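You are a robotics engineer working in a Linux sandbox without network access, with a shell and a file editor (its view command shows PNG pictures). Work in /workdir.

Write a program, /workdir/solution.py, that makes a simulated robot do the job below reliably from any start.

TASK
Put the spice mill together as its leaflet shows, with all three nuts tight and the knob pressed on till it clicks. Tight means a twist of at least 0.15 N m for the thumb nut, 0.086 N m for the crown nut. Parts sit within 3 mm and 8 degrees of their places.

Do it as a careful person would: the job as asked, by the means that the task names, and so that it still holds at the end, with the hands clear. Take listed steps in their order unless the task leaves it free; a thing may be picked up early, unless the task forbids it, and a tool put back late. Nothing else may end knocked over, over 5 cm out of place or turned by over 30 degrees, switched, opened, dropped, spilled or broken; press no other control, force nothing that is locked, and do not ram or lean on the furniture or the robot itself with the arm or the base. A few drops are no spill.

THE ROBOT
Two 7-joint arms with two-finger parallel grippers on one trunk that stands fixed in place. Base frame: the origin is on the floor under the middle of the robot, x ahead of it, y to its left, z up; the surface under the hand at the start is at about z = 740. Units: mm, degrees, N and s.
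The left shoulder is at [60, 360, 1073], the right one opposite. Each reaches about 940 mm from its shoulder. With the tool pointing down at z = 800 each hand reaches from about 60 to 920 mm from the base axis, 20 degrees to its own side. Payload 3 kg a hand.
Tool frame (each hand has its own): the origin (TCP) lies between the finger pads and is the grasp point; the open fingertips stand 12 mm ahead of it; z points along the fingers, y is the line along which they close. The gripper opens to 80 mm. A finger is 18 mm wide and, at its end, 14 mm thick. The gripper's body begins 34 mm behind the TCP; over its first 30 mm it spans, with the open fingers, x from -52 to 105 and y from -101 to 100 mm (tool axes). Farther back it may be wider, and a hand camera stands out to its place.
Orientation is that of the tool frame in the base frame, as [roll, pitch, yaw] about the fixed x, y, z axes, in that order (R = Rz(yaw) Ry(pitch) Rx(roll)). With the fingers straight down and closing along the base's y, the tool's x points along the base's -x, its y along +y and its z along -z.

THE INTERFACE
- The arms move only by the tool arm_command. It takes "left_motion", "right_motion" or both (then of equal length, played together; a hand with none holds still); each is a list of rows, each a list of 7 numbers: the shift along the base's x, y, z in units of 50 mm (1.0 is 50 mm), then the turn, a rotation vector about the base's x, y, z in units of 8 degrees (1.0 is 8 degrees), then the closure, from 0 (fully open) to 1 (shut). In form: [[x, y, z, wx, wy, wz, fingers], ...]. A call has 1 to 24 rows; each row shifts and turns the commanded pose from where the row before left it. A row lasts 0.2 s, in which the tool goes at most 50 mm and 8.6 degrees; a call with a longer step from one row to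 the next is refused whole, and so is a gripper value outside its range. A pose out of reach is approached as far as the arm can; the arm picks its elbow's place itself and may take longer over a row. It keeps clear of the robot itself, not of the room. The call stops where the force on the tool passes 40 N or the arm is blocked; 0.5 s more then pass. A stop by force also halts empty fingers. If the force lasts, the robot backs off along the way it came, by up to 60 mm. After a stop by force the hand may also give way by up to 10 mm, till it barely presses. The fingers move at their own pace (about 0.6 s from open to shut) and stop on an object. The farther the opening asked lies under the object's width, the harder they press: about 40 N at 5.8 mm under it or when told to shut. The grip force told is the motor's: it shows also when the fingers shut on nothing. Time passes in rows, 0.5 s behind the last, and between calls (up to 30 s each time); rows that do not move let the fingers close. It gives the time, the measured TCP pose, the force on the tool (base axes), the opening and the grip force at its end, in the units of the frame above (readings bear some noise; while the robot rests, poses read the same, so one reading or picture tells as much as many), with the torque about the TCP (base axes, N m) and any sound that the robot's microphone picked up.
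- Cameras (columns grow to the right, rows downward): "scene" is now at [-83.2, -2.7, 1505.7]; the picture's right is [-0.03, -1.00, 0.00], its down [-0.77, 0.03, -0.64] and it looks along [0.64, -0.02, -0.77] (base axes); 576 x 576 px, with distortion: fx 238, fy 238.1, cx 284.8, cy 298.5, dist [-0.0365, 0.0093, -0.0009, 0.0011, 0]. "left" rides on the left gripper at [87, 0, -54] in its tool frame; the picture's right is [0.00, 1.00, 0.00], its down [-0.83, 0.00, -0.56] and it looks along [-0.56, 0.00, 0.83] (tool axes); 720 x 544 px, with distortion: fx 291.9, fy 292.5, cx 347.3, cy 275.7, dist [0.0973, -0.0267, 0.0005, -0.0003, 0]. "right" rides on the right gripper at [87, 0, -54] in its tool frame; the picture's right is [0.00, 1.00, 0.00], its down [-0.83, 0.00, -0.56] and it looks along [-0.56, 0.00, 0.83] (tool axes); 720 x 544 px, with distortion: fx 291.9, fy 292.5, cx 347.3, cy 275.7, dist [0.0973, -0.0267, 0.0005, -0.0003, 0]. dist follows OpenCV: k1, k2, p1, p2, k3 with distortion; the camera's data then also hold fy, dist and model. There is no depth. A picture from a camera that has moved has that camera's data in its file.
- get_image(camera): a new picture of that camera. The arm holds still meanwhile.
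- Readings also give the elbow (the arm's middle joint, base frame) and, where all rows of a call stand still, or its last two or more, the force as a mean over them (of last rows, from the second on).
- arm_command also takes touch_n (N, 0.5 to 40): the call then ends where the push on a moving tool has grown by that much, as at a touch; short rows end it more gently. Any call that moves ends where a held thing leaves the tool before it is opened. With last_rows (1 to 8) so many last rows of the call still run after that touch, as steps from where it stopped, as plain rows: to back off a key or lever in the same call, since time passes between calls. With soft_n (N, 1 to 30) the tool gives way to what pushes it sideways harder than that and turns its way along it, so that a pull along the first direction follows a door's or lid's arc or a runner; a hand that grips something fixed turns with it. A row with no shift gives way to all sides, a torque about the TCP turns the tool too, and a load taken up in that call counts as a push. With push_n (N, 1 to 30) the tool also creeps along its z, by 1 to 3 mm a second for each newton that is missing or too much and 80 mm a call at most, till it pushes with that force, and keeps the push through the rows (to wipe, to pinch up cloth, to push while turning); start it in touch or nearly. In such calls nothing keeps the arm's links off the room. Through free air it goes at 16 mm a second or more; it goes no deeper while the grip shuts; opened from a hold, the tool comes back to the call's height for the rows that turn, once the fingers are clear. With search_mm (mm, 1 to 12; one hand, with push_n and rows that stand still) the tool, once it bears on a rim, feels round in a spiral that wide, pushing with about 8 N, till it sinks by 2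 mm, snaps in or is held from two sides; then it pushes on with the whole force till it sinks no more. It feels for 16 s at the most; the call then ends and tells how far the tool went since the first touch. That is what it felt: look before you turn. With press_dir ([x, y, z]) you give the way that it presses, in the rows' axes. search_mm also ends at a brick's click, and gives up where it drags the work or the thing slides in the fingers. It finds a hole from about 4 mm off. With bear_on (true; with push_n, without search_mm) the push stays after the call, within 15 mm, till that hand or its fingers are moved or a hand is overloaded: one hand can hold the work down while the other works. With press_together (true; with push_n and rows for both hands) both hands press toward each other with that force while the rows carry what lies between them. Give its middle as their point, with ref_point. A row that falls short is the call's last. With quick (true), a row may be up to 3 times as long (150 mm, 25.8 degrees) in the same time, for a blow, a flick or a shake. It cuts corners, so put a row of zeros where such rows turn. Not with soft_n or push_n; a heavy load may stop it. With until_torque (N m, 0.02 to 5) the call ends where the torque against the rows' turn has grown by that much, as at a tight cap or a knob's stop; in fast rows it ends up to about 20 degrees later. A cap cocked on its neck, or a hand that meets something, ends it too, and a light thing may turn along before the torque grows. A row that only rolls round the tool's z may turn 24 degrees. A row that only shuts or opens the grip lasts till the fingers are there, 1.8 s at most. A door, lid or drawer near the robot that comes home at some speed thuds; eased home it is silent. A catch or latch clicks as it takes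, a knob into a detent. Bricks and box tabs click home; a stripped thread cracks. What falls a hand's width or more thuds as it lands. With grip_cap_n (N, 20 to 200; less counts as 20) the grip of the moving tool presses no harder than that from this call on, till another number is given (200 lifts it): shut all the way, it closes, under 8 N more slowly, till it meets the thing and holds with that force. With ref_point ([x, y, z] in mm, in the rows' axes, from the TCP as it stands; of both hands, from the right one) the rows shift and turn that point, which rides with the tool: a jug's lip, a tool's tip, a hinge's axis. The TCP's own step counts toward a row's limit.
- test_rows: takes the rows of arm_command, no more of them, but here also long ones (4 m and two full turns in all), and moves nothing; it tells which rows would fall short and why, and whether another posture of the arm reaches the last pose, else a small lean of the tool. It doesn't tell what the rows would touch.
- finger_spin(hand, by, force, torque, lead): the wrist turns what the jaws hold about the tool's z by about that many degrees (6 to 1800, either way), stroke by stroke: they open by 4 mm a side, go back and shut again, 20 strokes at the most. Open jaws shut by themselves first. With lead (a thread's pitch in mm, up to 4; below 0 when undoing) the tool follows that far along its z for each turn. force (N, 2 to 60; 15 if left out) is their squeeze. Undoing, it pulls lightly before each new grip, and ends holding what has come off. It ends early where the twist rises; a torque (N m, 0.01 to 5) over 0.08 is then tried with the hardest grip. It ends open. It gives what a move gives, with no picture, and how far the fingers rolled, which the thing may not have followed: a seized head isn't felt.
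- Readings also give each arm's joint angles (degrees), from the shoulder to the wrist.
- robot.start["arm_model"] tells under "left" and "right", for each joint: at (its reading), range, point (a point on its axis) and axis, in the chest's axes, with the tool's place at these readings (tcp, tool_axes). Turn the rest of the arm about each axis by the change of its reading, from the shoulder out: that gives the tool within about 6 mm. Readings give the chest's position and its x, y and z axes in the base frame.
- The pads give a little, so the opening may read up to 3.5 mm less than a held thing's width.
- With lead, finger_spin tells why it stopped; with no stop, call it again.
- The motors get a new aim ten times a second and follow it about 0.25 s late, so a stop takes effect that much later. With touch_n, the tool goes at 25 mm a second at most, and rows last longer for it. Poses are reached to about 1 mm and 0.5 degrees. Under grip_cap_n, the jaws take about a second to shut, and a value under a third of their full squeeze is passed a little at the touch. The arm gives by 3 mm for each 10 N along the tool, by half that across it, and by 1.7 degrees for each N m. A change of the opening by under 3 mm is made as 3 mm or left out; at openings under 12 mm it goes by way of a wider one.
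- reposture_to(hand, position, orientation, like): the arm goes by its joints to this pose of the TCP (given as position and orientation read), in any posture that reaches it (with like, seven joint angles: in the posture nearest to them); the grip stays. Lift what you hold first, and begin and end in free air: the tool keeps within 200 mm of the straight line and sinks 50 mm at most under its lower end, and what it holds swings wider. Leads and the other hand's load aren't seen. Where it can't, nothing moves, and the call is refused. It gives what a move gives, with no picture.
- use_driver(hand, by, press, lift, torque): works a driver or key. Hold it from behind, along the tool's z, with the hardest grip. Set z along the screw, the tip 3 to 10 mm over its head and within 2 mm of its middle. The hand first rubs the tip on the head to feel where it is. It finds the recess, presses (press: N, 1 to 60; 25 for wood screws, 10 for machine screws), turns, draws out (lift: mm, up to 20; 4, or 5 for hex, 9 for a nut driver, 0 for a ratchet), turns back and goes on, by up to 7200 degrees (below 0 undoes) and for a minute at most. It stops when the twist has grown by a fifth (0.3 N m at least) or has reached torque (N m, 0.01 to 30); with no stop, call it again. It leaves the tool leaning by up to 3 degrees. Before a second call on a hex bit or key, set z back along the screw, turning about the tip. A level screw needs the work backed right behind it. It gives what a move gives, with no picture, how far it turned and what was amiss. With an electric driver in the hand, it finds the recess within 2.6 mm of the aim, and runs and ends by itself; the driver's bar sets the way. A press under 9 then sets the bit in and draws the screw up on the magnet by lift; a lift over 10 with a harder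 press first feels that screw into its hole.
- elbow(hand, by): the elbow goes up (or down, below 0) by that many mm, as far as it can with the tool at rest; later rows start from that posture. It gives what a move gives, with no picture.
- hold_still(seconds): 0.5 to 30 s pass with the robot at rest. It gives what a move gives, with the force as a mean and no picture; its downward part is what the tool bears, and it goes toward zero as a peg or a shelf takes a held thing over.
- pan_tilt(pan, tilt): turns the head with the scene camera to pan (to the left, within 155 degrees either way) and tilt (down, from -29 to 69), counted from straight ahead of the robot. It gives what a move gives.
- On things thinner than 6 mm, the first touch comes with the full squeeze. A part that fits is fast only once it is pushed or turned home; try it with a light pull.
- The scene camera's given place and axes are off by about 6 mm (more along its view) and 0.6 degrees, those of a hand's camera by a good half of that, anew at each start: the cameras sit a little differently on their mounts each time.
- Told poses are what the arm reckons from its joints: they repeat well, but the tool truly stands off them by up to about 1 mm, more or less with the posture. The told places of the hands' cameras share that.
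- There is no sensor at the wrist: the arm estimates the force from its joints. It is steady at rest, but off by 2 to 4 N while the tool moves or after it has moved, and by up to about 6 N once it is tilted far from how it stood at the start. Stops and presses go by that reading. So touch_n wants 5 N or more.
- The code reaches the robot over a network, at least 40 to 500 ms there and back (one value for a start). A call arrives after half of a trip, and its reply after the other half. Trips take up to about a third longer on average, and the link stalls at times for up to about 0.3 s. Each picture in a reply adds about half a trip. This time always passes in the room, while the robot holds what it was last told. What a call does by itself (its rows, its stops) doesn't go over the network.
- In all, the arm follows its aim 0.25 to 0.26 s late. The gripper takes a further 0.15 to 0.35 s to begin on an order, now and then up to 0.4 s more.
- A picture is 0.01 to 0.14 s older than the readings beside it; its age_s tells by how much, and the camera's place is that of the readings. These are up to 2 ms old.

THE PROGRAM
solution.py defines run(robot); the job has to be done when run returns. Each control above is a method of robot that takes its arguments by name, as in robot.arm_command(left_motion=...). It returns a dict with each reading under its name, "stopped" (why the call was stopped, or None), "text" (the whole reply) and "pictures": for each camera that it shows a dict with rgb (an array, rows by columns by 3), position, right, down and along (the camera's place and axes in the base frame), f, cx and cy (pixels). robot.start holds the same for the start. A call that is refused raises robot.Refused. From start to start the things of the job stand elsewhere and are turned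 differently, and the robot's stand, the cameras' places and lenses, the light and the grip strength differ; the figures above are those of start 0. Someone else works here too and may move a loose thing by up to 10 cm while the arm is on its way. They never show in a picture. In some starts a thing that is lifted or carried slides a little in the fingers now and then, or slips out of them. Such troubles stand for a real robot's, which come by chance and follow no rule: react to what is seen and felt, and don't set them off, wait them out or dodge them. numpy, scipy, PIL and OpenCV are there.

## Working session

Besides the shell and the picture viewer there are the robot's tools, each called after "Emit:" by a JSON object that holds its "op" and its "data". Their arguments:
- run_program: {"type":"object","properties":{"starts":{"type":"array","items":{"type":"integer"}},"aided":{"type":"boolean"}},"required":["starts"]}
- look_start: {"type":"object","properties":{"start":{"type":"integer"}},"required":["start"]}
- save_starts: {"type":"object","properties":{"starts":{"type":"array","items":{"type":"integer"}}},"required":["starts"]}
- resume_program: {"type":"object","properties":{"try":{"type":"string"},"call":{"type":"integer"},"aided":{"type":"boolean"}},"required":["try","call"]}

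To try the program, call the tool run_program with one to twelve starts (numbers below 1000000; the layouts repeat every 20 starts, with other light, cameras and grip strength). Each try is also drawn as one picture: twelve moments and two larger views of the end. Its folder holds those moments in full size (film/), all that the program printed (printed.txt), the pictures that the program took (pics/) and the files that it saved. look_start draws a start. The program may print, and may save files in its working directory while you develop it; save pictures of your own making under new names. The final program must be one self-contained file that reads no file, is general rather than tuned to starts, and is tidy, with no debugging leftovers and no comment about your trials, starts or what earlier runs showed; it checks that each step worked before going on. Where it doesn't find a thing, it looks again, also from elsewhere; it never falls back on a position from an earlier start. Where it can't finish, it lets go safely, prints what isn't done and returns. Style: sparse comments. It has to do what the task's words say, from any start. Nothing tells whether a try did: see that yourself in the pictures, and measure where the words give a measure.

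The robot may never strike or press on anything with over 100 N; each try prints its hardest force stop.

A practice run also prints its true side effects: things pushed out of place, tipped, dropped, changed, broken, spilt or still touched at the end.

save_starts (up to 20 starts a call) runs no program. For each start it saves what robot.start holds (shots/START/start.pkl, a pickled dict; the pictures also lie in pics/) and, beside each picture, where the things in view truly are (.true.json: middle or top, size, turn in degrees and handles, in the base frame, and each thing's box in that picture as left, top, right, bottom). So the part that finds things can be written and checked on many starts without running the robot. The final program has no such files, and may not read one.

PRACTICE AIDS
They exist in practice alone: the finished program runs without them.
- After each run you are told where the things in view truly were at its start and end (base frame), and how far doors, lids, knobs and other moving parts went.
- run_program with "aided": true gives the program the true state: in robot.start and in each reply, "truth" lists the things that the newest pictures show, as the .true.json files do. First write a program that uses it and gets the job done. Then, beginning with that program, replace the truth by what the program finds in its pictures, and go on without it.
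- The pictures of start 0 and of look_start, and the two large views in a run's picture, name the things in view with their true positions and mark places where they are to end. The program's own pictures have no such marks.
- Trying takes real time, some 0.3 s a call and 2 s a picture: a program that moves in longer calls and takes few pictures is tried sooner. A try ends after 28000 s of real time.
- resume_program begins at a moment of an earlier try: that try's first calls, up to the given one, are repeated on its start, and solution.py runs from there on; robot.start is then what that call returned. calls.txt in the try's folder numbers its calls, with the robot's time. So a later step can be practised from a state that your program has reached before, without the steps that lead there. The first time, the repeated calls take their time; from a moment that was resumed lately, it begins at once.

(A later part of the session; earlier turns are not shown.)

```bash
cd /workdir && cat src/e_chart.py src/f_survey.py
```

```text
# ---------------------------------------------------------------- maps of the table

# colours as against the table's, in logarithms: red over blue, green over both, brightness
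TINTS = {
    'box': (-0.21, -0.045, -0.2), 'drawer': (0.3, 0.19, -0.25), 'block': (0, 0.06, 0.22), 'knob': (0.02, 0.06, 0.22),
    'cone': (-0.55, -0.01, -0.1), 'ring': (-0.53, -0.01, 0.25), 'crown nut': (-0.52, -0.01, 0.25), 'spindle': (-0.45, 0, 0.1),
    'spacer': (0.31, 0.19, -0.14), 'thumb nut': (0.42, 0.27, -0.03), 'collar': (0.34, -0.06, -0.2),
    'washer': (-0.48, 0.02, 0.6), 'hopper': (-0.63, 0.11, -0.45), 'crank': (-0.67, 0.12, -0.23),
}
MARKS = {'drawer': Shape([Block(-6, 6, -26, -16, 15, 28)])}


def likeness(tint, name):
    return np.exp(-0.5 * np.square((tint - np.float32(TINTS[name])) / np.float32([0.17, 0.05, 0.3])).sum(-1))


def top_face(shape, pose):
    """Points just under the surface that shows from above."""
    skin = apply(pose, shape.skin)
    step = max(1.5, norm(shape.high - shape.low) / 70)
    lines = [np.arange(b, a, -step) for a, b in zip(skin.min(0), skin.max(0))]
    columns = np.stack(np.meshgrid(*lines, indexing='ij'), -1).reshape(-1, len(lines[2]), 3)
    inside = shape.distance(apply(inverse(pose), columns)) < -1.2
    points = columns[np.arange(len(columns)), inside.argmax(1)][inside.any(1)]
    return points[np.random.default_rng(0).permutation(len(points))[:40]]


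class Chart:
    """Maps of a part of the table from above, merged from several views."""

    STEP = 2.0
    TURNS = 12
    BORDER = 64

    def __init__(self, views, low=(260, -600), high=(1060, 600)):
        self.views, self.low = views, np.array(low, float)
        lines = [np.arange(a, b, self.STEP) for a, b in zip(low, high)]
        self.grid = np.stack(np.meshgrid(*lines, [TABLE], indexing='ij'), -1)[:, :, 0].astype(np.float32)
        self.masks = [view.mask() for view in views]
        self.levels = {}

    def layers(self, height):
        """Each view's image of the level plane at this height, and how well it shows each cell."""
        coarse = cv2.resize(self.grid, None, fx=0.25, fy=0.25, interpolation=cv2.INTER_AREA) + height * UP
        size = self.grid.shape[1::-1]
        for view, mask in zip(self.views, self.masks):
            pixels = cv2.resize(view.pixels(coarse).astype(np.float32), size)
            rays = spot(view.pose) - coarse
            steep = cv2.resize((rays[..., 2] / np.linalg.norm(rays, axis=2)).astype(np.float32) ** 4, size)
            yield view, cv2.remap(view.image, pixels, None, cv2.INTER_LINEAR), steep * cv2.remap(mask, pixels, None, cv2.INTER_NEAREST)

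    def level(self, height):
        """The tint of each cell and, for each direction of the normal, how clearly an edge runs through it."""
        if height not in self.levels:
            edges, tints = np.zeros((self.TURNS, *self.grid.shape[:2]), np.float32), np.zeros_like(self.grid)
            weights = np.full(self.grid.shape[:2], 1e-6, np.float32)
            for view, image, weight in self.layers(height):
                x, y, w, h = cv2.boundingRect((weight > 0).astype(np.uint8))
                if min(w, h) < 3:
                    continue
                part = np.s_[y:y + h, x:x + w]
                gx, gy = (cv2.Sobel(image[part], cv2.CV_32F, *order, scale=0.125) for order in ((0, 1), (1, 0)))
                xx, xy, yy = (cv2.GaussianBlur(cv2.transform(t, np.ones((1, 3))), (0, 0), 0.6) for t in (gx * gx, gx * gy, gy * gy))
                for k in range(self.TURNS // 2):
                    c, s = (float(v) for v in heading(180 * k / self.TURNS)[:2])
                    square = np.clip(xx * c * c + 2 * xy * c * s + yy * s * s, 0, xx + yy)
                    a, b = np.sqrt(square), np.sqrt(xx + yy - square)
                    clear = weight[part] * (a - b) / (np.maximum(a, b) + 2 * view.floor)
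                    edges[k][part] += np.maximum(clear, 0)
                    edges[k + self.TURNS // 2][part] += np.maximum(-clear, 0)
                tints[part] += weight[part][..., None] * view.tint(image[part])
                weights += weight
            border = [(self.BORDER, self.BORDER)] * 2
            self.levels[height] = np.pad(tints / weights[..., None], border + [(0, 0)]), np.pad(edges / (weights + 0.05), [(0, 0)] + border)
        return self.levels[height]

    def search(self, name, rest, count=4):
        """The best matches, as (score, pose), of a thing in this resting pose, turned about the vertical."""
        shape = SHAPES[name]
        eye = apply(inverse(rest), 2000 * UP)
        edges = shape.contour(eye)
        rays = (eye - edges[:, :3]) / 2000
        shown = shape.distance(edges[:, None, :3] + MARCH[:, None] * rays[:, None]).min(1) > -0.45
        edges = edges[shown & (abs(edges[:, 3:] @ rest[2, :3]) < 0.8)]
        points, tangents, face = apply(rest, edges[:, :3]), edges[:, 3:] @ rest[:3, :3].T, top_face(MARKS.get(name, shape), rest)
        normals = np.degrees(np.arctan2(tangents[:, 1], tangents[:, 0])) + 90
        edge_maps = [self.level(3 * round(z / 3))[1] for z in points[:, 2]]
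        likes = {z: likeness(self.level(z)[0], name) for z in set(6 * np.round(face[:, 2] / 6))}
        size = np.linalg.norm(points[:, :2], axis=1).max()
        rows, columns = self.grid.shape[:2]

        def mean(maps, samples, yaw):
            total = np.zeros((rows, columns), np.float32)
            for values, (i, j) in zip(maps, np.round(apply(turn(z=yaw), samples)[:, :2] / self.STEP).astype(int) + self.BORDER):
                total += values[i:i + rows, j:j + columns]
            return total / len(samples)

        best, yaws = np.zeros((2, rows, columns), np.float32)
        period = shape.period if abs(rest[2, 2]) > 0.95 else 360
        for yaw in np.arange(0, max(period, 1), np.clip(260 / size, 2.5, 12)):
            turns = np.round((normals + yaw) * self.TURNS / 180).astype(int) % self.TURNS
            score = mean([m[k] for m, k in zip(edge_maps, turns)], points, yaw)
            score *= np.sqrt(0.03 + mean([likes[6 * round(z / 6)] for z in face[:, 2]], face, yaw))
            yaws[score > best] = yaw
            best = np.maximum(best, score)
        matches = []
        for _ in range(count):
            i, j = np.unravel_index(best.argmax(), best.shape)
            matches.append((float(best[i, j]), standing(*self.grid[i, j, :2], yaws[i, j]) @ rest))
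            cv2.circle(best, (int(j), int(i)), int(max(size / 2, 14) / self.STEP), 0, -1)
        return matches


class Terrain:
    """Whatever else stands on the table, as a field of distances: a leaflet leans back, all else is taken as low."""

    STEP = 4.0

    def __init__(self, chart, things):
        odd, pale = np.full((2, *chart.grid.shape[:2]), np.nan, np.float32)
        for view, image, weight in chart.layers(0):
            tint = np.where(weight[..., None] > 0.03, view.tint(image), np.nan)
            odd = np.fmin(odd, np.linalg.norm(np.minimum(tint, [9, 9, 0.3]) / [0.25, 0.05, 0.35], axis=2))
            paper = ((tint[..., 0] < -0.3) & (tint[..., 2] > -0.15)).astype(np.uint8)
            pale = np.fmin(pale, np.where(weight > 0.03, cv2.morphologyEx(paper, cv2.MORPH_CLOSE, np.ones((3, 45))), np.nan))
        clutter = cv2.morphologyEx((odd > 1.6).astype(np.uint8), cv2.MORPH_OPEN, np.ones((3, 3)))
        for thing in things:
            hull = cv2.convexHull(((apply(thing.pose, thing.shape.skin)[:, 1::-1] - chart.low[::-1]) / chart.STEP).astype(np.int32))
            cv2.fillConvexPoly(clutter, hull, 0)
            cv2.polylines(clutter, [hull], True, 0, int(min(18 + thing.shape.height / 2, 40)))
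        heights = 30.0 * cv2.dilate(clutter, np.ones((3, 3)))
        sheet = cv2.morphologyEx((pale > 0).astype(np.uint8), cv2.MORPH_OPEN, np.ones((3, 40)))
        rows = np.flatnonzero((sheet * (abs(chart.grid[..., 1]) < 330)).sum(1) * chart.STEP > 130)
        if len(rows):
            columns = np.flatnonzero(sheet[rows[0]:rows[0] + 20].any(0))
            heights[rows[0] - 2:, max(columns[0] - 5, 0):columns[-1] + 6] = np.minimum(
                8 + 2 * chart.STEP * np.arange(len(heights) - rows[0] + 2), 275)[:, None]
        self.heights = heights[::2, ::2]
        levels = np.arange(0, 320, self.STEP)
        self.field = self.STEP * distance_transform_edt(self.heights[..., None] <= levels) - 2
        self.low = np.array([*chart.low, 0.0])
        self.high = self.low + self.STEP * (np.array(self.field.shape) - 1)
        self.skin, self.radius, self.height, self.middle = np.zeros((0, 3)), np.inf, 0.0, self.low

    def distance(self, points):
        cells = np.round((np.clip(points, self.low, self.high) - self.low) / self.STEP).astype(int)
        return self.field[tuple(np.moveaxis(cells, -1, 0))]


# ---------------------------------------------------------------- finding things

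# the easily mistaken ones come last, when the others' places are taken
PARTS = ('hopper', 'crank', 'ring', 'collar', 'block', 'spindle', 'drawer', 'washer', 'cone',
         'thumb nut', 'thumb nut', 'spacer', 'crown nut', 'knob')
LABEL = np.array([(x, -69.2, z) for x in range(-20, 21, 4) for z in range(55, 64, 2)])
STATIONS = ((520, 330, -24), (720, 330, -12), (720, 90, -12), (520, 90, -24))
DETOURS = ((0, 0, 0), (-50, 40, 20), (-20, -50, -20))

# a part on its side: the height of its axis, where along the axis it is gripped, the fingertips' height
LYING = {'knob': (13, 27, 6)}


def lies(pose):
    return 45 < tilt_of(pose) < 135


def lying(name, x, y, yaw):
    """On its side, with its middle at x, y and its bottom toward yaw."""
    return standing(x, y, yaw, LYING[name][0]) @ turn(y=-90) @ shift(z=-SHAPES[name].height / 2)


def rests(name):
    return [np.eye(4)] + ([shift(z=-TABLE) @ lying(name, 0, 0, 0)] if name in LYING else [])


class Survey(Bench):
    surveys = 0
    calibrated = False

    def survey(self):
        """Looks over the whole table, from other places each time, and finds everything anew."""
        views = self.overview()
        self.spot_box(views)
        views += self.box_views()
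        if not self.calibrated:
            self.calibrate(views)
        self.find_box(views[-8:], 10)
        self.spot_parts(views)

    def overview(self):
        dx, dy, yaw = DETOURS[self.surveys % len(DETOURS)]
        self.surveys += 1
        views = []
        for arm in sorted(self.arms, key=lambda arm: arm.parked):
            for x, y, pitch in STATIONS:
                self.travel(arm, tool_at([x + dx, arm.sign * (y + dy), TABLE + 260], arm.sign * yaw, pitch), OPEN)
                views.append(arm.view())
        return views

    def box_views(self):
        views = []
        for arm in sorted(self.arms, key=lambda arm: arm.parked):
            ahead = bearing(spot(self.box.pose) - arm.shoulder)
            for back, side, height, yaw, pitch in ((110, 90, 190, 0, 0), (60, -90, 215, 0, -25), (20, 0, 200, 60, 0), (20, 0, 200, -60, 0)):
                place = spot(self.box.pose) + side * heading(ahead + 90) + height * UP
                poses = (tool_at(place - k * heading(ahead), ahead + yaw, pitch) for k in range(back, 400, 20))
                self.travel(arm, next(filter(arm.reaches, poses)))
                views.append(arm.view())
        return views

    def spot_box(self, views):
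        score, pose = Chart(views).search('box', np.eye(4), 1)[0]
        if score < 0.2:
            raise Failed('the box is not to be seen')
        if self.named('box'):
            self.set_box(rolled(pose, 90 * round(wrap(yaw_of(self.box.pose) - yaw_of(pose)) / 90)))
        else:
            self.things.append(Thing('box', pose))

    def calibrate(self, views):
        """Finds, on the box, how each hand's camera truly sits."""
        for _ in range(2):
            for arm in self.arms:
                own = [view for view in views if view.arm is arm]
                pose, support = refine(own[-4:], self.box.shape, self.box.pose, UPRIGHT, reaches=(14, 10, 7, 5, 3, 2, 1.5, 1.5), mount=True)
                if support < 0.4:
                    raise Failed('the box does not show clearly')
                arm.mount = inverse(own[-1].told) @ own[-1].pose
                for view in own:
                    view.pose = view.told @ arm.mount
            self.set_box(pose)
            self.face_box(views)
        self.calibrated = True

    def face_box(self, views):
        """Tells the box's front by its studs and notches and by the yellow label over the drawer."""
        def merit(pose):
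            seen = [(view, view.sees(apply(pose, LABEL), (self.box.shape, pose))) for view in views]
            tints = [np.quantile(view.tint(view.sample(view.pixels(apply(pose, LABEL[shown]))))[:, 1], 0.8)
                     for view, shown in seen if shown.mean() > 0.6]
            return rate(views, self.box.shape, pose, [np.eye(4)], 1.0)[0] + (np.median(tints) if tints else 0.06)

        self.set_box(max((self.box.pose @ turn(z=yaw) for yaw in (0, 90, 180, 270)), key=merit))

    def find_box(self, views, reach=6):
        self.hide(views, self.box)
        pose, support = refine(views, self.box.shape, self.box.pose, UPRIGHT, reaches=(reach, 4, 3, 2, 1.5, 1.5))
        self.note('box', self.box, views, pose, support)
        if support < 0.45:
            raise Failed('the box is not where it was')
        self.set_box(pose)

    def measure(self, views, thing, reach=6.0):
        """Fits the thing near its known pose. Returns the pose and its support."""
        self.hide(views, thing)
        arc = 90 if thing.name == 'ring' else 24 if lies(thing.pose) else 8 if thing.shape.period else 0
        pose, _ = sweep(views, thing.shape, thing.pose, reach, reach / 6, range(-arc, arc + 1, 4))
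        return refine(views, thing.shape, pose, UPRIGHT[:5] + (20 if arc else 0.01,), pivot=thing.shape.middle)

    def spot_parts(self, views):
        self.things, self.fixtures = self.mill, []
        chart = Chart(self.hide(views, None))
        wanted = list(PARTS)
        for thing in self.mill[1:]:
            wanted.remove(thing.name)
        for name in wanted:
            if name == 'spindle':
                matches = [(1.0, block.pose @ shift(z=6)) for block in self.named('block')]
            else:
                matches = [match for rest in rests(name) for match in chart.search(name, rest, 8)]
            for score, pose in sorted(matches, key=lambda match: -match[0]):
                if score > 0.14 and self.admit(Thing(name, pose), views):
                    break
        self.fixtures = [Thing('clutter', standing(0, 0), Terrain(chart, self.things))]

    def admit(self, thing, views):
        """Adds the thing to the known ones if its place is free and the nearest pictures bear it out."""
        hosts = self.named('block') if thing.name == 'spindle' else []
        if self.room(thing.shape, thing.pose, hosts) < -3 or any(
                norm(thing.middle - other.middle) < 12 for other in self.obstacles(hosts)):
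            return False
        views = sorted((v for v in self.hide(views, thing) if len(v.edges(thing.shape, thing.pose)) > 0.4 * len(thing.shape.edges)),
                       key=lambda view: norm(spot(view.pose) - spot(thing.pose)))[:4]
        if not views:
            return False
        pose, support = self.measure(views, thing, 12 if thing.name == 'drawer' else 4)
        self.note('spotted', thing, views[:1], pose, support)
        if support > 0.3:
            thing.pose = pose
            self.things.append(thing)
        return support > 0.3
```

```bash
cd /workdir && cat src/g_hands.py src/h_box.py
```

```text
# ---------------------------------------------------------------- picking and putting down

ALL_ROUND = tuple(range(0, 360, 15))
ALONG, ACROSS = (0, 180), (90, 270)
PITCHES = ((0,), (15, -15), (24, -30, -42), (-47,))

# a standing part's grips: x, y and the fingertips' height in its frame, its width there, the hand's yaws;
# the first is the one that it is fitted with
GRIPS = {
    'drawer': [((0, 15, 15), 58, ACROSS), ((0, 50, 22), 58, ACROSS), ((0, 85, 22), 58, ACROSS),
               ((0, -2, 29), 12, ALONG), ((0, 98, 20), 4, ALONG)],
    'spindle': [((0, 0, 63), 9, ALONG + ACROSS), ((0, 0, 63), 9, ALL_ROUND)],
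    'cone': [((0, 0, 2), 29.5, ALL_ROUND)],
    'ring': [((0, 0, 8.5), 44.6, ALL_ROUND)],
    'spacer': [((0, 0, 8), 15.5, ALL_ROUND)],
    'hopper': [((0, 0, 32.5), 21, ALONG), ((0, 0, 37), 21, ALL_ROUND)],
    'thumb nut': [((0, 0, 6.5), 24, ALL_ROUND)],
    'washer': [((0, 0, 1.2), 22, ALL_ROUND)],
    'collar': [((0, 0, 1.5), 37.6, ALL_ROUND)],
    'crank': [((18, 0, 1.5), 18, ALONG), ((36, 0, 1.5), 18, ALONG), ((55, 0, 1.5), 18, ALONG), ((72, 0, 9), 6, ACROSS)],
    'crown nut': [((0, 0, 3), 22.8, ALL_ROUND)],
    'knob': [((0, 0, 17), 26, ALL_ROUND)],
}


def grasp_at(anchor, yaw, pitch):
    """The tool pose whose pads are centred over the anchor and reach down to it."""
    sine, cosine = np.sin(np.radians(pitch)), np.cos(np.radians(pitch))
    return anchor @ tool_at(-3.5 * sine * heading(yaw) + (12 * cosine + 8.5 * abs(sine)) * UP, yaw, pitch)


class Grasp:
    def __init__(self, arm, hold, span, opening, merit):
        self.arm, self.hold, self.span, self.opening, self.merit = arm, hold, span, opening, merit


class Handling(Survey):
    def grasps(self, thing, pose, pitches=(0,), any_grip=True, skip=()):
        """The free grasps of the thing at this pose, best first."""
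        if lies(pose):
            radius, station, tips = LYING[thing.name]
            grips = [(standing(*apply(pose, (0, 0, z))[:2], bearing(-pose[:3, 2]), tips), span, yaws) for z, span, yaws in (
                (station, 2 * radius, ALONG), (thing.shape.middle[2], thing.shape.height, ACROSS))]
        else:
            grips = [(pose @ shift(*point), span, yaws) for point, span, yaws in GRIPS[thing.name]]
        found, skip = [], [thing, *skip]
        for rank, (anchor, span, yaws) in enumerate(grips if any_grip else grips[:1]):
            for arm, yaw, pitch in itertools.product(self.arms, yaws, pitches):
                tool = grasp_at(anchor, yaw, pitch)
                if not arm.reaches(tool, 8 if pitch > -45 else 1):
                    continue
                for opening in (min(span + 20, OPEN), span + 9):
                    room = self.clearance(arm, tool, opening, skip)
                    if room > 2.5:
                        room = min(room, *(self.clearance(arm, raised(tool, z), opening, skip) for z in (25, 55)))
                    if room > 6 or room < -6:
                        break
                if room > 2.5:
                    merit = min(room, 14) - rank - abs(pitch) / 6 - arm.strain(tool)
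                    found.append(Grasp(arm, inverse(tool) @ pose, span, opening, merit))
        return sorted(found, key=lambda grasp: -grasp.merit)

    def vantage(self, arm, tool, heights, rolls=(0,)):
        """The first free pose above the tool pose from which its place can be seen."""
        for back, height, roll in itertools.product((0, 35, 70), heights, rolls):
            pose = frame(back * heading(bearing(arm.shoulder - spot(tool)))) @ rolled(raised(tool, height), roll)
            if arm.reaches(pose, 4) and self.passable(arm, [pose], 10):
                return pose
        raise Failed('there is no place to look from')

    def two_looks(self, arm, tool, far, near):
        """Two pictures of the tool pose's place from different sides, the second from straight above it."""
        side = 1 if wrap(yaw_of(arm.aim) - yaw_of(tool)) > 0 else -1
        for heights, rolls in ((far, (70 * side, -70 * side, 45 * side, -45 * side, 0)), (near, (0,))):
            self.travel(arm, self.vantage(arm, tool, heights, rolls))
            yield arm.view()

    def see_load(self, arm, view):
        """Fits the held thing; returns its pose in the tool frame and the support."""
        view.hiders = []
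        pivot = spot(inverse(arm.hold) @ shift(z=3.5))
        spread = (3, 0.3, 3, 0.3, 4, 3 if arm.load.name in ('ring', 'hopper') else 0.3)
        pose, support = refine([view], arm.load.shape, view.tool @ arm.hold, spread, view.tool[:3, :3], pivot, (6, 4, 3, 2, 1.5, 1.5))
        self.note('held', arm.load, [view], pose, support, view.tool @ arm.hold)
        return inverse(view.tool) @ pose, support

    def pick(self, thing, grasp):
        """Returns the arm that holds the thing, or None if a closer look has called for another grasp."""
        arm = grasp.arm
        arm.opening = grasp.opening
        tool = thing.pose @ inverse(grasp.hold)
        top = self.CRUISE - self.lowest(arm, tool)
        views = list(self.two_looks(arm, tool, (top, top + 30), (45, 70, 100, top)))
        pose, support = self.measure(views, thing)
        self.note('found', thing, views, pose, support)
        if support < 0.4:
            raise Failed('the %s is not where it was' % thing.name)
        thing.pose = pose
        planned, tool = tool, pose @ inverse(grasp.hold)
        if abs(wrap(facing(tool) - facing(planned))) > 15 or self.clearance(arm, tool, grasp.opening, [thing]) < 0.5:
            return None
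        over = raised(tool, min(thing.shape.height + 4 - self.lowest(arm, tool), arm.aim[2, 3] - tool[2, 3]))
        arm.move(raised(tool, arm.aim[2, 3] - tool[2, 3]), over, step=20)
        if not arm.move(tool, touch_n=10):
            raise Failed('the hand met something at the %s' % thing.name)
        arm.settle(tool)
        if abs(arm.grip(0) - grasp.span + 1) > 3:
            raise Failed('the %s is not in the fingers' % thing.name)
        arm.load, arm.grasp, arm.origin, arm.hold = thing, grasp, pose, inverse(arm.pose) @ pose
        arm.hold[1, 3] = grasp.hold[1, 3]
        arm.sight = inverse(arm.hold) @ self.see_load(arm, arm.view())[0]
        if not arm.slide([0, 0, 30], step=10):
            raise Failed('the %s could not be lifted' % thing.name)
        return arm

    def check_load(self, arm, views):
        """Follows a slide of the held thing in the fingers, where all views show one."""
        arm.check_grip()
        holds = [self.see_load(arm, view)[0] @ inverse(arm.sight) for view in views]
        skin = arm.load.shape.skin
        if min(np.linalg.norm(apply(hold, skin) - apply(arm.hold, skin), axis=1).mean() for hold in holds) > 2:
            self.trace(arm, 'SLID')
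            arm.hold = holds[-1]

    def let_go(self, arm, extra=12.0):
        thing = arm.load
        thing.pose = arm.pose @ arm.hold
        arm.grip(arm.width + extra)
        arm.load = None
        arm.slide([0, 0, max(thing.pose[2, 3] - TABLE + thing.shape.height + 12 - self.lowest(arm, arm.aim), 20)], step=15)

    def put_down(self, arm, pose):
        thing = arm.load
        self.travel(arm, raised(pose @ inverse(arm.hold), 45))
        self.check_load(arm, [arm.view()])
        arm.slide([0, 0, pose[2, 3] - (arm.pose @ arm.hold)[2, 3] - 0.5], touch_n=6)
        arm.check_grip()
        short = (arm.pose @ arm.hold)[2, 3] - pose[2, 3]
        self.let_go(arm)
        thing.pose = pose
        if short > 4:
            raise Failed('the %s did not come down level' % thing.name)

    def resting_places(self, thing, upright, reserved):
        """Poses on free spots of the table, the handiest first."""
        spots = np.array([(x, y, TABLE) for x in range(380, 781, 20) for y in range(-400, 281, 20)], float)
        middle = thing.shape.middle * [1, 1, 0]
        size = max(np.linalg.norm((thing.shape.skin - middle)[:, :2], axis=1).max(), thing.shape.height / 2)
        spare = np.full(len(spots), 45.0)
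        for other in self.obstacles([thing]) + reserved:
            distance = np.min([other.shape.distance(apply(inverse(other.pose), spots + z * UP)) for z in (3, 20)], axis=0)
            spare = np.minimum(spare, distance - size - (30 if other.shape.height > 60 else 0))
        cost = np.linalg.norm(spots - spot(thing.pose), axis=1) / 20 + np.linalg.norm(spots[:, :2] - (470, 0), axis=1) / 10 - spare
        chosen = []
        for index in np.argsort(cost):
            if spare[index] > 14 and all(norm(spots[index] - other) > 55 for other in chosen):
                chosen.append(spots[index])
                for yaw in range(0, 360, 30):
                    if upright:
                        yield standing(*spots[index, :2], yaw) @ frame(-middle)
                    else:
                        yield lying(thing.name, *spots[index, :2], yaw)

    def find_move(self, thing, grasps, upright, reserved, wanted):
        """A grasp and a resting place that it can bring the thing to."""
        for _, places in itertools.groupby(self.resting_places(thing, upright, reserved), lambda p: tuple(
                apply(p, thing.shape.middle).round(-1))):
            moves = [(g.merit - g.arm.strain(p @ inverse(g.hold)), g, p) for p in places for g in grasps
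                     if g.arm.reaches(p @ inverse(g.hold), 25)]
            refused = []
            for _, grasp, pose in sorted(moves, key=lambda move: -move[0])[:40]:
                tool = pose @ inverse(grasp.hold)
                if id(pose) in refused or len(refused) > (6 if thing.shape.period or not upright else 0):
                    continue
                if self.clearance(grasp.arm, tool, grasp.span + 14, [thing]) > 4:
                    if wanted(pose):
                        return grasp, pose
                    refused.append(id(pose))
        return None

    def plan_aside(self, thing, wanted=None, reserved=()):
        """A grasp and a free place to take the thing to; a lying one is stood up if that can be done from there."""
        wanted = wanted or (lambda pose: self.grasps(thing, pose, any_grip=False))
        reserved = list(reserved)
        move = None
        if lies(thing.pose):
            move = self.find_move(thing, self.tipping(thing, thing.pose), True, reserved, wanted)
            wanted = lambda pose: self.tipping(thing, pose)
        for pitches in PITCHES:
            move = move or self.find_move(thing, self.grasps(thing, thing.pose, pitches)[:12], not lies(thing.pose), reserved, wanted)
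        return move

    def carry(self, thing, grasp, pose):
        self.trace(grasp.arm, 'carry %s to %s pitch %.0f' % (thing.name, spot(pose)[:2], lean_of(thing.pose @ inverse(grasp.hold))))
        if self.pick(thing, grasp):
            self.put_down(grasp.arm, pose)

    def clear_around(self, thing, reserved):
        """Takes the nearest loose part away from the thing."""
        zone = Thing('zone', standing(*thing.middle[:2]), Shape([Round(0, 50, 115)]))
        for other in sorted(self.movable, key=lambda other: norm(other.middle - thing.middle)):
            if other is not thing and gap(other.shape, other.pose, zone.shape, zone.pose) < 0:
                move = self.plan_aside(other, reserved=[zone, *reserved])
                if move:
                    self.carry(other, *move)
                    return True
        return False

    def fetch(self, thing, usable, reserved=()):
        """Picks the thing in a usable grasp, by way of another place if need be."""
        def best(pose):
            return None if lies(pose) else next(filter(usable, self.grasps(thing, pose, any_grip=False)), None)

        for _ in range(8):
            grasp = best(thing.pose)
            if not grasp:
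                move = self.plan_aside(thing, best, reserved)
                if move:
                    self.carry(thing, *move)
                elif not self.clear_around(thing, reserved):
                    break
            elif self.pick(thing, grasp):
                return grasp.arm
        raise Failed('there is no way to take the %s' % thing.name)

    def tipping(self, thing, pose):
        """The grasps that can stand a lying thing up: the fingers slant toward its bottom."""
        return [grasp for grasp in self.grasps(thing, pose, (30,), False) if grasp.hold[2, 2] < 0]


# ---------------------------------------------------------------- room to work

# what the drawer and the hand that holds it sweep in front of the box
CORRIDOR = Shape([Block(-38, 38, -215, -85, 7, 50), Block(-68, 68, -195, -90, 22, 70), Block(-103, 103, -200, -85, 68, 250),
                  Block(-20, 20, -290, -200, 80, 250)])
FINISHED = Shape([Block(-87, 87, -87, 87, 0, 10), Block(-79, 79, -79, 79, 10, 99), Block(-10, 10, -100, -79, 18, 42),
                  Round(99, 162, 46), Block(0, 85, -14, 14, 128, 156)])


class Placing(Handling):
    def place_box(self):
        """Draws the box to where both hands reach it, its front toward the robot and the drawer's way free."""
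        fixed, berths = [t for t in self.things if t not in self.movable], collections.Counter()
        for _ in range(20):
            arm, path, in_path, in_front = self.plan_box(fixed, berths)
            stranded = self.stranded(path[-1])
            reserved = [Thing('box', pose) for pose in path[::3] + path[-1:]] + [Thing('corridor', path[-1], CORRIDOR)]
            first = in_path + [t for t in stranded if berths[t] < 125]
            if not first and len(path) > 1:
                self.drag_box(arm, path)
            elif first or in_front:
                for thing in first or in_front:
                    move = self.plan_aside(thing, reserved=reserved)
                    if move:
                        self.carry(thing, *move)
                        break
                else:
                    fixed += first or in_front
                    berths.update({t: 25 if berths[t] else 50 for t in stranded})
            else:
                return
        raise Failed('there is no room for the box')

    def stranded(self, place):
        """The parts that the hand could not get at with the finished mill at this place."""
        self.fixtures.append(Thing('mill', place, FINISHED))
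        parts = [t for t in self.movable if apart(place, t.pose) < 240
                 and not any(self.grasps(t, t.pose, pitches, skip=self.movable + [self.box]) for pitches in PITCHES)]
        self.fixtures.pop()
        return parts

    def plan_box(self, fixed, berths):
        """The way of the box that disturbs least: the arm, the poses, the parts in its path and before its front."""
        x, y, yaw = *spot(self.box.pose)[:2], yaw_of(self.box.pose)
        arm = min(self.arms, key=lambda arm: norm(spot(self.box.pose) - arm.shoulder))
        xs, ys, yaws = x + np.arange(-260, 101, 10), y + np.arange(-220, 221, 10), yaw + np.arange(0, 360, 7.5)
        start = (26, 22, 0)
        places = np.stack(np.meshgrid(xs, ys, [TABLE], indexing='ij'), -1)[:, :, 0]
        turns = np.array([turn(z=a)[:3, :3] for a in yaws])
        stretch = {a: np.linalg.norm((places - a.shoulder)[..., :2], axis=2)[..., None] for a in self.arms}
        askew = abs(wrap(yaws + 90))
        excess = np.maximum(np.maximum(*stretch.values()) - 725, 545 - places[..., :1]) / 4
        excess = np.maximum(excess, askew - 12)
        goals = excess <= 0
        goals[start] = excess[start] < 4
        closed = np.broadcast_to((stretch[arm] > max(stretch[arm][start], 760)) | (places[..., :1] < 480), goals.shape).copy()

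        rim = rectangle(-85, 85, -85, 85, 4, 20)[:, :3]
        lane = CORRIDOR.skin[::7]
        goal_places, goal_turns = (values[index] for values, index in ((places, np.nonzero(goals)[:2]), (turns, np.nonzero(goals)[2])))
        effort = np.full(goals.shape, np.inf)
        effort[goals] = np.broadcast_to(askew, goals.shape)[goals] / 4 + np.linalg.norm(goal_places[:, :2] - (620, 0), axis=1) / 25
        for fixture in self.fixtures:
            room = fixture.shape.distance(places[:, :, None, None] + (rim @ turns.transpose(0, 2, 1)) - TABLE * UP).min(-1)
            closed |= room < min(10, room[start])
            room = fixture.shape.distance(goal_places[:, None] + lane @ goal_turns.transpose(0, 2, 1) - TABLE * UP).min(-1)
            effort[goals] += 60 * (room < 0)

        parts = self.things[1:]
        hits, blocks = np.zeros((2, *goals.shape), int)
        for bit, part in enumerate(parts):
            points = apply(part.pose, part.shape.skin[::1 + len(part.shape.skin) // 150])
            room = np.stack([np.linalg.norm(np.maximum(abs(((points - places[:, :, None]) @ r)[..., :2]) - 85, 0), axis=-1).min(-1)
                             for r in turns], -1)
            hit = room < min(11, room[start] - 0.5)
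            block = CORRIDOR.distance((points - goal_places[:, None]) @ goal_turns).min(-1) < 3
            block &= part.name != 'drawer'
            if part in self.movable:
                effort[goals] += np.clip(50 - room[goals], 0, 30) / 3 + 200 * (room[goals] < berths[part])
            if part in fixed:
                closed |= hit
                effort[goals] += np.where(block, np.inf, 0)
            else:
                hits |= hit.astype(int) << bit
                blocks[goals] |= block.astype(int) << bit

        def toll(bits):
            return sum(25 + part.shape.radius / 2 for bit, part in enumerate(parts) if bits >> bit & 1) if bits else 0

        steps = [(step, norm(step) / 2) for step in itertools.product((-1, 0, 1), repeat=3) if any(step)]
        closed[[0, -1]] = closed[:, [0, -1]] = True
        queue, before, best = [(0.0, start, 0, start)], {}, (np.inf, None, 0)
        while queue and queue[0][0] < best[0]:
            cost, node, bits, parent = heapq.heappop(queue)
            if node in before:
                continue
            before[node] = parent
            best = min(best, (cost + effort[node] + toll(blocks[node] & ~bits), node, bits), key=lambda end: end[0])
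            for (i, j, k), length in steps:
                other = (node[0] + i, node[1] + j, (node[2] + k) % len(yaws))
                if other not in before and not closed[other]:
                    extra = length + 12 * (node == start) + toll(hits[other] & ~bits)
                    heapq.heappush(queue, (cost + extra, other, bits | hits[other], node))
        _, node, bits = best
        if node is None:
            raise Failed('there is no room for the box')
        nodes = [node]
        while nodes[0] != start:
            nodes.insert(0, before[nodes[0]])
        path = [standing(xs[i], ys[j], yaws[k], self.box.pose[2, 3] - TABLE) for i, j, k in nodes]
        return arm, path, *([part for bit, part in enumerate(parts) if mask >> bit & 1] for mask in (bits, blocks[node]))

    def drag_box(self, arm, path):
        """Slides the box along the path with the fingers spread in its socket."""
        def awkwardness(grip):
            angles = [arm.wrist_angle(pose @ grip) for pose in path]
            free = abs(np.diff(angles)).max() < 30 and self.clearance(arm, path[0] @ grip, 20, [self.box]) > 4
            return abs(np.array(angles) + 45).max() if free else np.inf

        grip = min((tool_at([0, 0, 83], yaw) for yaw in (45, 135, 225, 315)), key=awkwardness)
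        if awkwardness(grip) > 155:
            raise Failed('the box cannot be taken hold of')
        arm.opening = 12
        self.find_box(list(self.two_looks(arm, self.box.pose @ grip, (100, 125), (70, 100))))
        tool = self.box.pose @ grip
        arm.move(raised(tool, arm.aim[2, 3] - tool[2, 3]), raised(tool, 14), step=20)
        arm.settle(raised(tool, 14))
        if not arm.move(tool, touch_n=8) or not 15 < arm.grip(OPEN) < 23:
            arm.grip(12)
            raise Failed("the fingers did not find the box's socket")
        done = arm.play([pose @ grip for pose in path[1:]])
        self.set_box(standing(*spot(arm.pose)[:2], facing(arm.pose) - facing(grip), self.box.pose[2, 3] - TABLE))
        arm.grip(12)
        arm.slide([0, 0, 40], step=15)
        if not done:
            raise Failed('the box did not slide')
        views = []
        for side in (-40, 40):
            self.travel(arm, tool_at(spot(self.box.pose) + [-130, side, 180], -side / 2), 40)
            views.append(arm.view())
        self.find_box(views)
        self.face_box(views)
```

```bash
cd /workdir && cat src/j_steps.py
```

```text
# ---------------------------------------------------------------- fitting parts

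class Fitting(Placing):
    def seatings(self, arm, hold, thing, seat, opening, ways=None):
        """The turns of a seat in the box at which the hand can hold the thing there, best first.
        ways are the directions in the box that the hand may face, each with the arc that it has to roll through."""
        found = []
        yaws = np.arange(0, 360, thing.shape.period or 15)
        if ways:
            yaws = [way - facing(seat @ inverse(hold)) for way, _ in ways]
        for yaw, arc in zip(yaws, [arc for _, arc in ways] if ways else itertools.repeat(0)):
            turned = seat @ turn(z=yaw)
            tool = self.box.pose @ turned @ inverse(hold)
            if arm.reaches(tool, roll=arc) and self.clearance(arm, tool, opening, self.mill + [thing]) > 8:
                room = self.clearance(arm, tool, opening, [thing])
                if room > 0.2:
                    found.append((min(room, 10) - abs(arm.wrist_angle(tool)) / 30, turned))
        return [turned for _, turned in sorted(found, key=lambda pair: -pair[0])]

    def look_at_mill(self, arm, tool):
        """Measures the box, and what the hand holds, from over a tool pose."""
        top = self.CRUISE + 15 - self.lowest(arm, tool)
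        views = list(self.two_looks(arm, tool, (top, top + 25), (top, top + 25)))
        self.find_box(views)
        if arm.load:
            self.check_load(arm, views)
        return views

    def bring(self, thing, seat, ways=None):
        """Fetches the thing and holds it high over its seat. Returns the arm, the seat as turned, and the views."""
        arm = self.fetch(thing, lambda g: self.seatings(g.arm, g.hold, thing, seat, g.span + 10, ways))
        seats = self.seatings(arm, arm.grasp.hold, thing, seat, arm.grasp.span + 10, ways)
        return arm, seats[0], self.look_at_mill(arm, self.box.pose @ seats[0] @ inverse(arm.hold))

    def left_to_go(self, arm, seat):
        return float((arm.pose @ arm.hold)[2, 3] - (self.box.pose @ seat)[2, 3])

    def sink(self, arm, seat, entry, beyond=0.0, slack=1.5):
        """Lowers the held thing to the seat, from entry mm above it by touch, feeling for the hole where it is caught."""
        start = self.box.pose @ raised(seat, entry + 3) @ inverse(arm.hold)
        arm.move(raised(start, arm.aim[2, 3] - start[2, 3]), start, step=15)
        arm.settle(start)
        twist = {'hopper': 1.2, 'crank': 5}.get(arm.load.name, 0)
        for trial in (0, 0, 1, -2, 3, -4, 5, -6) if twist else (0,) * 4:
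            if trial:
                axis = frame(spot(arm.pose @ arm.hold))
                arm.move(raised(arm.aim, 2), raised(axis @ turn(z=trial * twist) @ inverse(axis) @ arm.aim, 2))
            arm.slide([0, 0, -self.left_to_go(arm, seat) - beyond], touch_n=6)
            self.trace(arm, 'sink %.1f' % self.left_to_go(arm, seat))
            arm.check_grip()
            if self.left_to_go(arm, seat) < slack:
                return
            if not trial or arm.load.name == 'crank':
                arm.play([arm.aim] * 3, push_n=6, search_mm=3)
                self.trace(arm, 'search %.1f' % self.left_to_go(arm, seat))
        raise Failed('the %s does not go down' % arm.load.name)

    def leave(self, arm, seat):
        thing = arm.load
        self.let_go(arm)
        thing.seat, thing.pose = seat, self.box.pose @ seat
        self.rise(arm)
        return thing

    def height_off(self, views, thing):
        """How far over its seat the thing shows; infinite where it doesn't show there."""
        self.hide(views, thing)
        pose, support = refine(views, thing.shape, thing.pose, (0.4, 0.4, 5, 0.01, 0.01, 3), reaches=(5, 3, 2, 1.5))
        self.note('seated', thing, views, pose, support)
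        return pose[2, 3] - thing.pose[2, 3] if support > 0.4 else np.inf

    def confirm(self, arm, thing):
        """Looks, if need be from more sides, whether the thing sits at its seat."""
        if abs(self.height_off([arm.view()], thing)) > 2:
            views = self.look_at_mill(arm, tool_at(spot(thing.pose), facing(arm.aim)))
            if abs(self.height_off(views, thing)) > 2.5:
                thing.seat = None
                raise Failed('the %s does not sit at its place' % thing.name)

    def stack(self, name, height, entry, drop=0.0, yaw=0.0):
        """Puts a part on the mill's axis; with drop it slides the last of the way, where the hand can't follow."""
        arm, release, _ = self.bring(self.loose(name), shift(z=height + drop) @ turn(z=yaw))
        self.sink(arm, release, entry - height - drop, 0.0 if drop else 1.0)
        self.confirm(arm, self.leave(arm, raised(release, -drop)))

    def find_crank(self, views):
        """Measures where the crank points and how it hangs."""
        crank = self.named('crank')[0]
        self.hide(views, crank)
        moves = [turn(z=yaw) @ turn(y=droop) for yaw in range(-15, 15) for droop in (0, 2.5, 5)]
        seats = [shift(z=133) @ turn(z=yaw) for yaw in range(0, 360, 30)]
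        scores = np.array([rate(views, crank.shape, self.box.pose @ seat, moves, 1.0) for seat in seats])
        i, j = np.unravel_index(scores.argmax(), scores.shape)
        pose = self.box.pose @ seats[i] @ moves[j]
        pose, support = refine(views, crank.shape, pose, (0.5, 0.5, 1, 0.01, 2, 5), pose[:3, :3])
        self.note('crank', crank, views, pose, support)
        if support < 0.4:
            raise Failed('the crank does not show on the spindle')
        crank.pose, crank.seat = pose, inverse(self.box.pose) @ pose
        return yaw_of(crank.seat)

    def swing(self, arm, by, step):
        """Takes the hand round the mill's axis."""
        axis = frame(spot(self.box.pose))
        shares = np.linspace(0, 1, int(abs(by) / step) + 2)[1:]
        if not arm.play([axis @ turn(z=by * s) @ inverse(axis) @ arm.aim for s in shares]):
            raise Failed('the crank does not turn')

    def wind(self, arm, nut, thread, way):
        """Runs a nut down in strokes until the twist is felt. way is where the hand faces at mid-stroke."""
        height = nut.seat[2, 3]

        def tool(yaw):
            return self.box.pose @ tool_at([*nut.seat[:2, 3], height + thread.tips + 12], way + yaw)

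        top = self.CRUISE - self.lowest(arm, tool(0))
        if apart(arm.aim, tool(0)) > 5:
            self.travel(arm, raised(tool(0), top), alone=False)
        arm.grip(thread.opening)
        arm.move(raised(tool(0), arm.aim[2, 3] - tool(0)[2, 3]))
        if not arm.move(tool(0), touch_n=10):
            raise Failed('the hand met something at the %s' % nut.name)
        arm.settle(tool(0))
        yaw, cap, free = 0.0, 20, []
        for _ in range(60):
            arm.regrip(thread.opening, nut.seat[2, 3] - height, thread.arc - yaw, cap)
            nut.seat[2, 3] = height
            if not thread.opening - 11 < arm.width < thread.opening - 4:
                nut.seat = None
                raise Undone('the %s is not between the fingers' % nut.name)
            yaw, felt = thread.arc, []
            if len(free) < 8 or height > thread.tight + 0.8 * thread.pitch:
                free.append(arm.torque[2])
                step = 2 * thread.arc
            else:
                step = 20
            while yaw > -thread.arc:
                step = min(step, yaw + thread.arc)
                if not arm.play(arm.rolls(arm.aim, -step)):
                    raise Failed('the hand was stopped at the %s' % nut.name)
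                yaw -= step
                height = max(height - thread.pitch * step / 360, thread.tight)
                felt.append(arm.torque[2] - np.median(free))
                if len(felt) >= 4 and np.mean(felt[-4:]) > thread.twist + 0.06:
                    self.trace(arm, 'tight %s' % np.round(felt, 2))
                    arm.grip(thread.opening + 3, grip_cap_n=200)
                    nut.seat[2, 3] = thread.tight
                    nut.pose = self.box.pose @ nut.seat
                    return
                step = 4 if max(felt[-2:]) > 0.1 else 20
            self.trace(arm, 'stroke %.1f %s' % (height, np.round(felt, 2)))
            if len(felt) == 1:
                free.append(arm.torque[2])
            elif np.median(felt) > 0.09:
                cap = 200
        raise Failed('the %s does not get tight' % nut.name)


# ---------------------------------------------------------------- the leaflet's steps

# heights of the nut's foot when set on and when tight, its pitch, the twist asked for,
# and the hand's stroke: half arc, opening, fingertips over the nut's foot
Thread = collections.namedtuple('Thread', 'loose tight pitch twist arc opening tips')
THUMB = Thread(88.0, 81.3, 1.0, 0.15, 50, 30.5, 7.0)
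CROWN = Thread(145.7, 141.3, 0.8, 0.086, 45, 29.5, 3.0)
DRAWER_SEAT = shift(0, -69, 10)


class Assembly(Fitting):
    def insert_drawer(self):
        self.place_box()
        drawer = self.loose('drawer')
        ahead, started, inside = (shift(0, -out, 1.3) @ DRAWER_SEAT for out in (108, 88, 48))
        arm = self.fetch(drawer, lambda g: all(self.seatings(g.arm, g.hold, drawer, seat, 72) for seat in (ahead, inside)),
                         [Thing('corridor', self.box.pose, CORRIDOR)])
        for aside, up in ((0, 0), (0, 2), (0, -1.5), (1.5, 0.5), (-1.5, 0.5), (0, 4)):
            views = self.look_at_mill(arm, self.box.pose @ ahead @ inverse(arm.hold))
            tools = [self.box.pose @ shift(aside, 0, up) @ seat @ inverse(arm.hold) for seat in (ahead, started, inside)]
            arm.move(raised(tools[0], 25), step=20)
            arm.move(tools[0], touch_n=10)
            arm.settle(tools[0])
            before = self.box.pose
            went = arm.move(tools[1], touch_n=7)
            self.find_box([arm.view()], 16)
            self.trace(arm, 'drawer started %s %.1f' % (went, apart(before, self.box.pose)))
            arm.check_grip()
            if went and apart(before, self.box.pose) < 4:
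                arm.move(tools[2], touch_n=7)
                arm.slide([0, 0, -1.3 - up], touch_n=7)
                seat = shift(y=apply(inverse(self.box.pose), spot(arm.pose @ arm.hold))[1] + 69) @ DRAWER_SEAT
                self.leave(arm, seat)
                return
            arm.move(tools[0], raised(tools[0], 30), step=10)
        raise Failed('the drawer does not go in')

    def close_drawer(self):
        drawer = self.named('drawer')[0]
        for _ in range(4):
            pusher = tool_at([0, -69 - 29 - 9, 36], 90)
            arm = min(self.arms, key=lambda arm: arm.strain(self.box.pose @ pusher) + arm.parked)
            self.look_at_mill(arm, self.box.pose @ shift(y=-30) @ pusher)
            out = self.drawer_out([arm.view()], drawer)
            if out < 1.5:
                return
            start = self.box.pose @ shift(y=-out - 10) @ pusher
            self.travel(arm, raised(start, 30), 0)
            if not arm.move(start, touch_n=10):
                raise Failed('the hand met something before the drawer')
            arm.move(self.box.pose @ shift(y=1.5) @ pusher, touch_n=15)
            arm.move(self.box.pose @ shift(y=-15) @ pusher, step=15)
            self.rise(arm)
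        raise Failed('the drawer does not shut')

    def drawer_out(self, views, drawer):
        """Measures how far the drawer stands out."""
        self.hide(views, drawer)
        outs = np.arange(-2, 100, 1.0)
        knob = self.box.pose @ DRAWER_SEAT @ shift(0, -8, 20) @ turn(x=90)
        scores = [rate(views, SHAPES['drawer knob'], knob @ shift(z=out), [np.eye(4)], 0.6)[0] for out in outs]
        drawer.seat = shift(y=-outs[np.argmax(scores)]) @ DRAWER_SEAT
        drawer.pose = self.box.pose @ drawer.seat
        self.note('out', Thing('drawer knob', knob), views, knob @ shift(z=outs[np.argmax(scores)]), max(scores))
        return outs[np.argmax(scores)]

    def set_thumb_nut(self, stud):
        nuts = [t for t in self.named('thumb nut') if t.seat is None] or [self.loose('thumb nut')]
        nut = max(nuts, key=lambda t: t.pose[1, 3] * np.sign(apply(self.box.pose, (*stud, 0))[1] - self.box.pose[1, 3]))
        arm, seat, _ = self.bring(nut, shift(*stud, THUMB.loose), [(bearing(stud) + 180, THUMB.arc)])
        self.sink(arm, seat, 96 - THUMB.loose, 1.0, 2.0)
        arm.grip(THUMB.opening)
        arm.load, nut.seat, nut.pose = None, seat, self.box.pose @ seat

    def tighten_thumb_nut(self, stud):
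        nut = min((t for t in self.mill if t.name == 'thumb nut'), key=lambda t: norm(t.seat[:2, 3] - stud))
        way = bearing(stud) + 180
        tool = self.box.pose @ tool_at([*stud, 100], way)
        arm = min((arm for arm in self.arms if arm.reaches(tool, 0, THUMB.arc)), key=lambda arm: apart(arm.aim, tool), default=None)
        if not arm:
            raise Failed('the thumb nut is out of reach')
        self.park(arm.other)
        self.wind(arm, nut, THUMB, way)
        self.rise(arm)
        views = self.look_at_mill(arm, tool)
        if abs(self.height_off(views, nut)) > 2.5:
            raise Failed('the thumb nut is not down on the hopper')

    def fit_crank(self):
        crank = self.loose('crank')
        arm = min(self.arms, key=lambda arm: arm.parked)
        views = self.look_at_mill(arm, tool_at(spot(self.box.pose), bearing(spot(self.box.pose) - arm.shoulder)))
        spindle = self.named('spindle')[0]
        self.hide(views, spindle)
        pose, _ = sweep(views, SHAPES['square'], spindle.pose, 1.5, 0.5, range(-45, 45, 3))
        pose, support = refine(views, SHAPES['square'], pose, (1, 1, 0.5, 0.01, 0.01, 5), reaches=(2, 1.5, 1.5))
        self.note('square', Thing('square', spindle.pose), views, pose, support)
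        if support < 0.4:
            raise Failed("the spindle's square does not show")
        yaw = wrap(yaw_of(pose) - yaw_of(self.box.pose), 90)
        arm, seat, _ = self.bring(crank, shift(z=133.5) @ turn(z=yaw))
        self.sink(arm, seat, TIP - 133.5, 0.5)
        self.swing(arm, -yaw_of(inverse(self.box.pose) @ arm.pose @ arm.hold), 4)
        self.leave(arm, shift(z=133))
        self.find_crank(self.look_at_mill(arm, arm.aim))

    def set_crown_nut(self):
        arm, seat, _ = self.bring(self.loose('crown nut'), shift(z=CROWN.loose))
        self.sink(arm, seat, TIP - CROWN.loose, 1.0, 2.0)
        self.confirm(arm, self.leave(arm, seat))

    def tighten_crown_nut(self):
        """One hand forks the crank's end, so that the spindle can't turn along."""
        arm, helper = self.arms
        nut = self.named('crown nut')[0]
        yaw = self.find_crank(self.look_at_mill(arm, self.box.pose @ tool_at([0, 0, 160], 90)))
        if abs(yaw) > 25:
            yaw = self.point_crank()
        fork = self.box.pose @ turn(z=yaw) @ tool_at([78, 0, 136], 180, 65)
        self.travel(helper, fork @ shift(z=-45), 50)
        if not helper.move(fork, touch_n=10):
            raise Failed('the hand met something at the crank')
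        helper.settle(fork)
        helper.grip(20.5)
        self.swing(helper, -yaw, 3)
        self.wind(arm, nut, CROWN, 0)
        self.rise(arm)
        helper.grip(40)
        helper.move(helper.aim @ shift(z=-45), step=15)
        views = self.look_at_mill(arm, self.box.pose @ tool_at([0, 0, 160], 90))
        self.find_crank(views)
        if abs(self.height_off(views, nut)) > 2.5:
            raise Failed('the crown nut is not down on the crank')

    def press_knob(self):
        knob, crank = self.loose('knob'), self.named('crank')[0]
        pin = shift(CRANK_THROW, 0, 8)
        arm, seat, views = self.bring(knob, frame(spot(crank.seat @ pin)), [(0, 0), (180, 0)])
        self.find_crank(views)
        seat[:3, 3] = spot(crank.seat @ pin)
        self.sink(arm, seat, 13, 0.0, 5.0)
        for force in (12, 18, 24, 30, 30):
            arm.play([arm.aim] * 6, push_n=force)
            self.trace(arm, 'push %.1f' % self.left_to_go(arm, seat))
            if 'heard' in arm.reading['text']:
                break
        else:
            raise Failed('the knob does not click')
        arm.play([arm.aim] * 4, push_n=2)
        self.leave(arm, seat)

    def point_crank(self):
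        """Nudges the crank, between nearly shut fingers, to where the leaflet has it. Returns what is left."""
        crank, knobs = self.named('crank')[0], [t for t in self.mill if t.name == 'knob']
        cage, height = (27.5, 172) if knobs else (19.5, 144)
        arm = self.arms[1]
        for trial in range(6):
            yaw = self.find_crank(self.look_at_mill(arm, self.box.pose @ turn(z=yaw_of(crank.seat)) @ tool_at([50, 0, height], 180)))
            for knob in knobs:
                knob.seat = crank.seat @ shift(CRANK_THROW, 0, 8)
                knob.pose = self.box.pose @ knob.seat
            if abs(yaw) < 1 + trial / 4:
                return yaw
            tool = self.box.pose @ turn(z=yaw) @ tool_at([CRANK_THROW if knobs else 50, 0, height], 180)
            self.travel(arm, raised(tool, 30), cage + 14)
            if not arm.move(tool, touch_n=8):
                raise Failed('the hand met something at the crank')
            arm.settle(tool)
            arm.grip(cage)
            self.swing(arm, -yaw, 1.5)
            arm.settle(self.box.pose @ turn(z=-yaw) @ inverse(self.box.pose) @ tool)
            arm.grip(cage + 12)
            self.rise(arm)
        raise Failed('the crank does not stay where it should point')

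    def recover(self):
        """Frees the hands after a step that went wrong; what one still holds goes back where it was."""
        for arm in self.arms:
            if arm.load and arm.width < arm.grasp.span / 2:
                arm.load = None
            if not arm.load and arm.opening < 28:
                arm.grip(max(arm.width + 8, arm.opening), grip_cap_n=200)
            if not arm.load and lean_of(arm.aim) > 50:
                arm.move(arm.aim @ shift(z=-45), step=15)
            self.rise(arm)
        for arm in self.arms:
            if arm.load:
                self.put_down(arm, arm.origin)

    def steps(self):
        yield 'the drawer', self.insert_drawer
        yield 'shutting the drawer', self.close_drawer
        yield 'the spindle', lambda: self.stack('spindle', 48, BUSH)
        yield 'the cone burr', lambda: self.stack('cone', 66.5, TIP, 40.5)
        yield 'the ring burr', lambda: self.stack('ring', 70, TIP, 29)
        yield 'the spacer', lambda: self.stack('spacer', 86.5, TIP, 13)
        yield 'the hopper', lambda: self.stack('hopper', LID, TIP - 30, yaw=-45)
        for order, stud in zip(('first', 'second'), STUDS):
            yield 'the %s thumb nut' % order, functools.partial(self.set_thumb_nut, stud)
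            yield 'tightening the %s thumb nut' % order, functools.partial(self.tighten_thumb_nut, stud)
        yield 'the washer', lambda: self.stack('washer', 120, TIP)
        yield 'the collar', lambda: self.stack('collar', 125, TIP)
        yield 'the crank', self.fit_crank
        yield 'the crown nut', self.set_crown_nut
        yield 'tightening the crown nut', self.tighten_crown_nut
        yield 'the knob', self.press_knob
        yield 'pointing the crank', self.point_crank

    def work(self, index=0, unsure=True):
        steps, failures = list(self.steps()), collections.Counter()
        while index < len(steps) and failures[index] < 5:
            try:
                if unsure:
                    self.recover()
                    self.survey()
                    unsure = False
                steps[index][1]()
                self.note_step(index, steps[index][0])
                index += 1
            except (Failed, self.robot.Refused) as trouble:
                print('Trouble with %s: %s.' % (steps[index][0], trouble))
                self.note_trouble()
                failures[index] += 1
                index -= isinstance(trouble, Undone)
                unsure = True
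        try:
            self.recover()
            for arm in self.arms:
                self.park(arm)
        except (Failed, self.robot.Refused) as trouble:
            print('The hands are not back at rest: %s.' % trouble)
        undone = ', '.join(name for name, _ in steps[index:])
        print('Not done: %s.' % undone if undone else 'The spice mill is put together.')


def run(robot):
    Assembly(robot).work()
```

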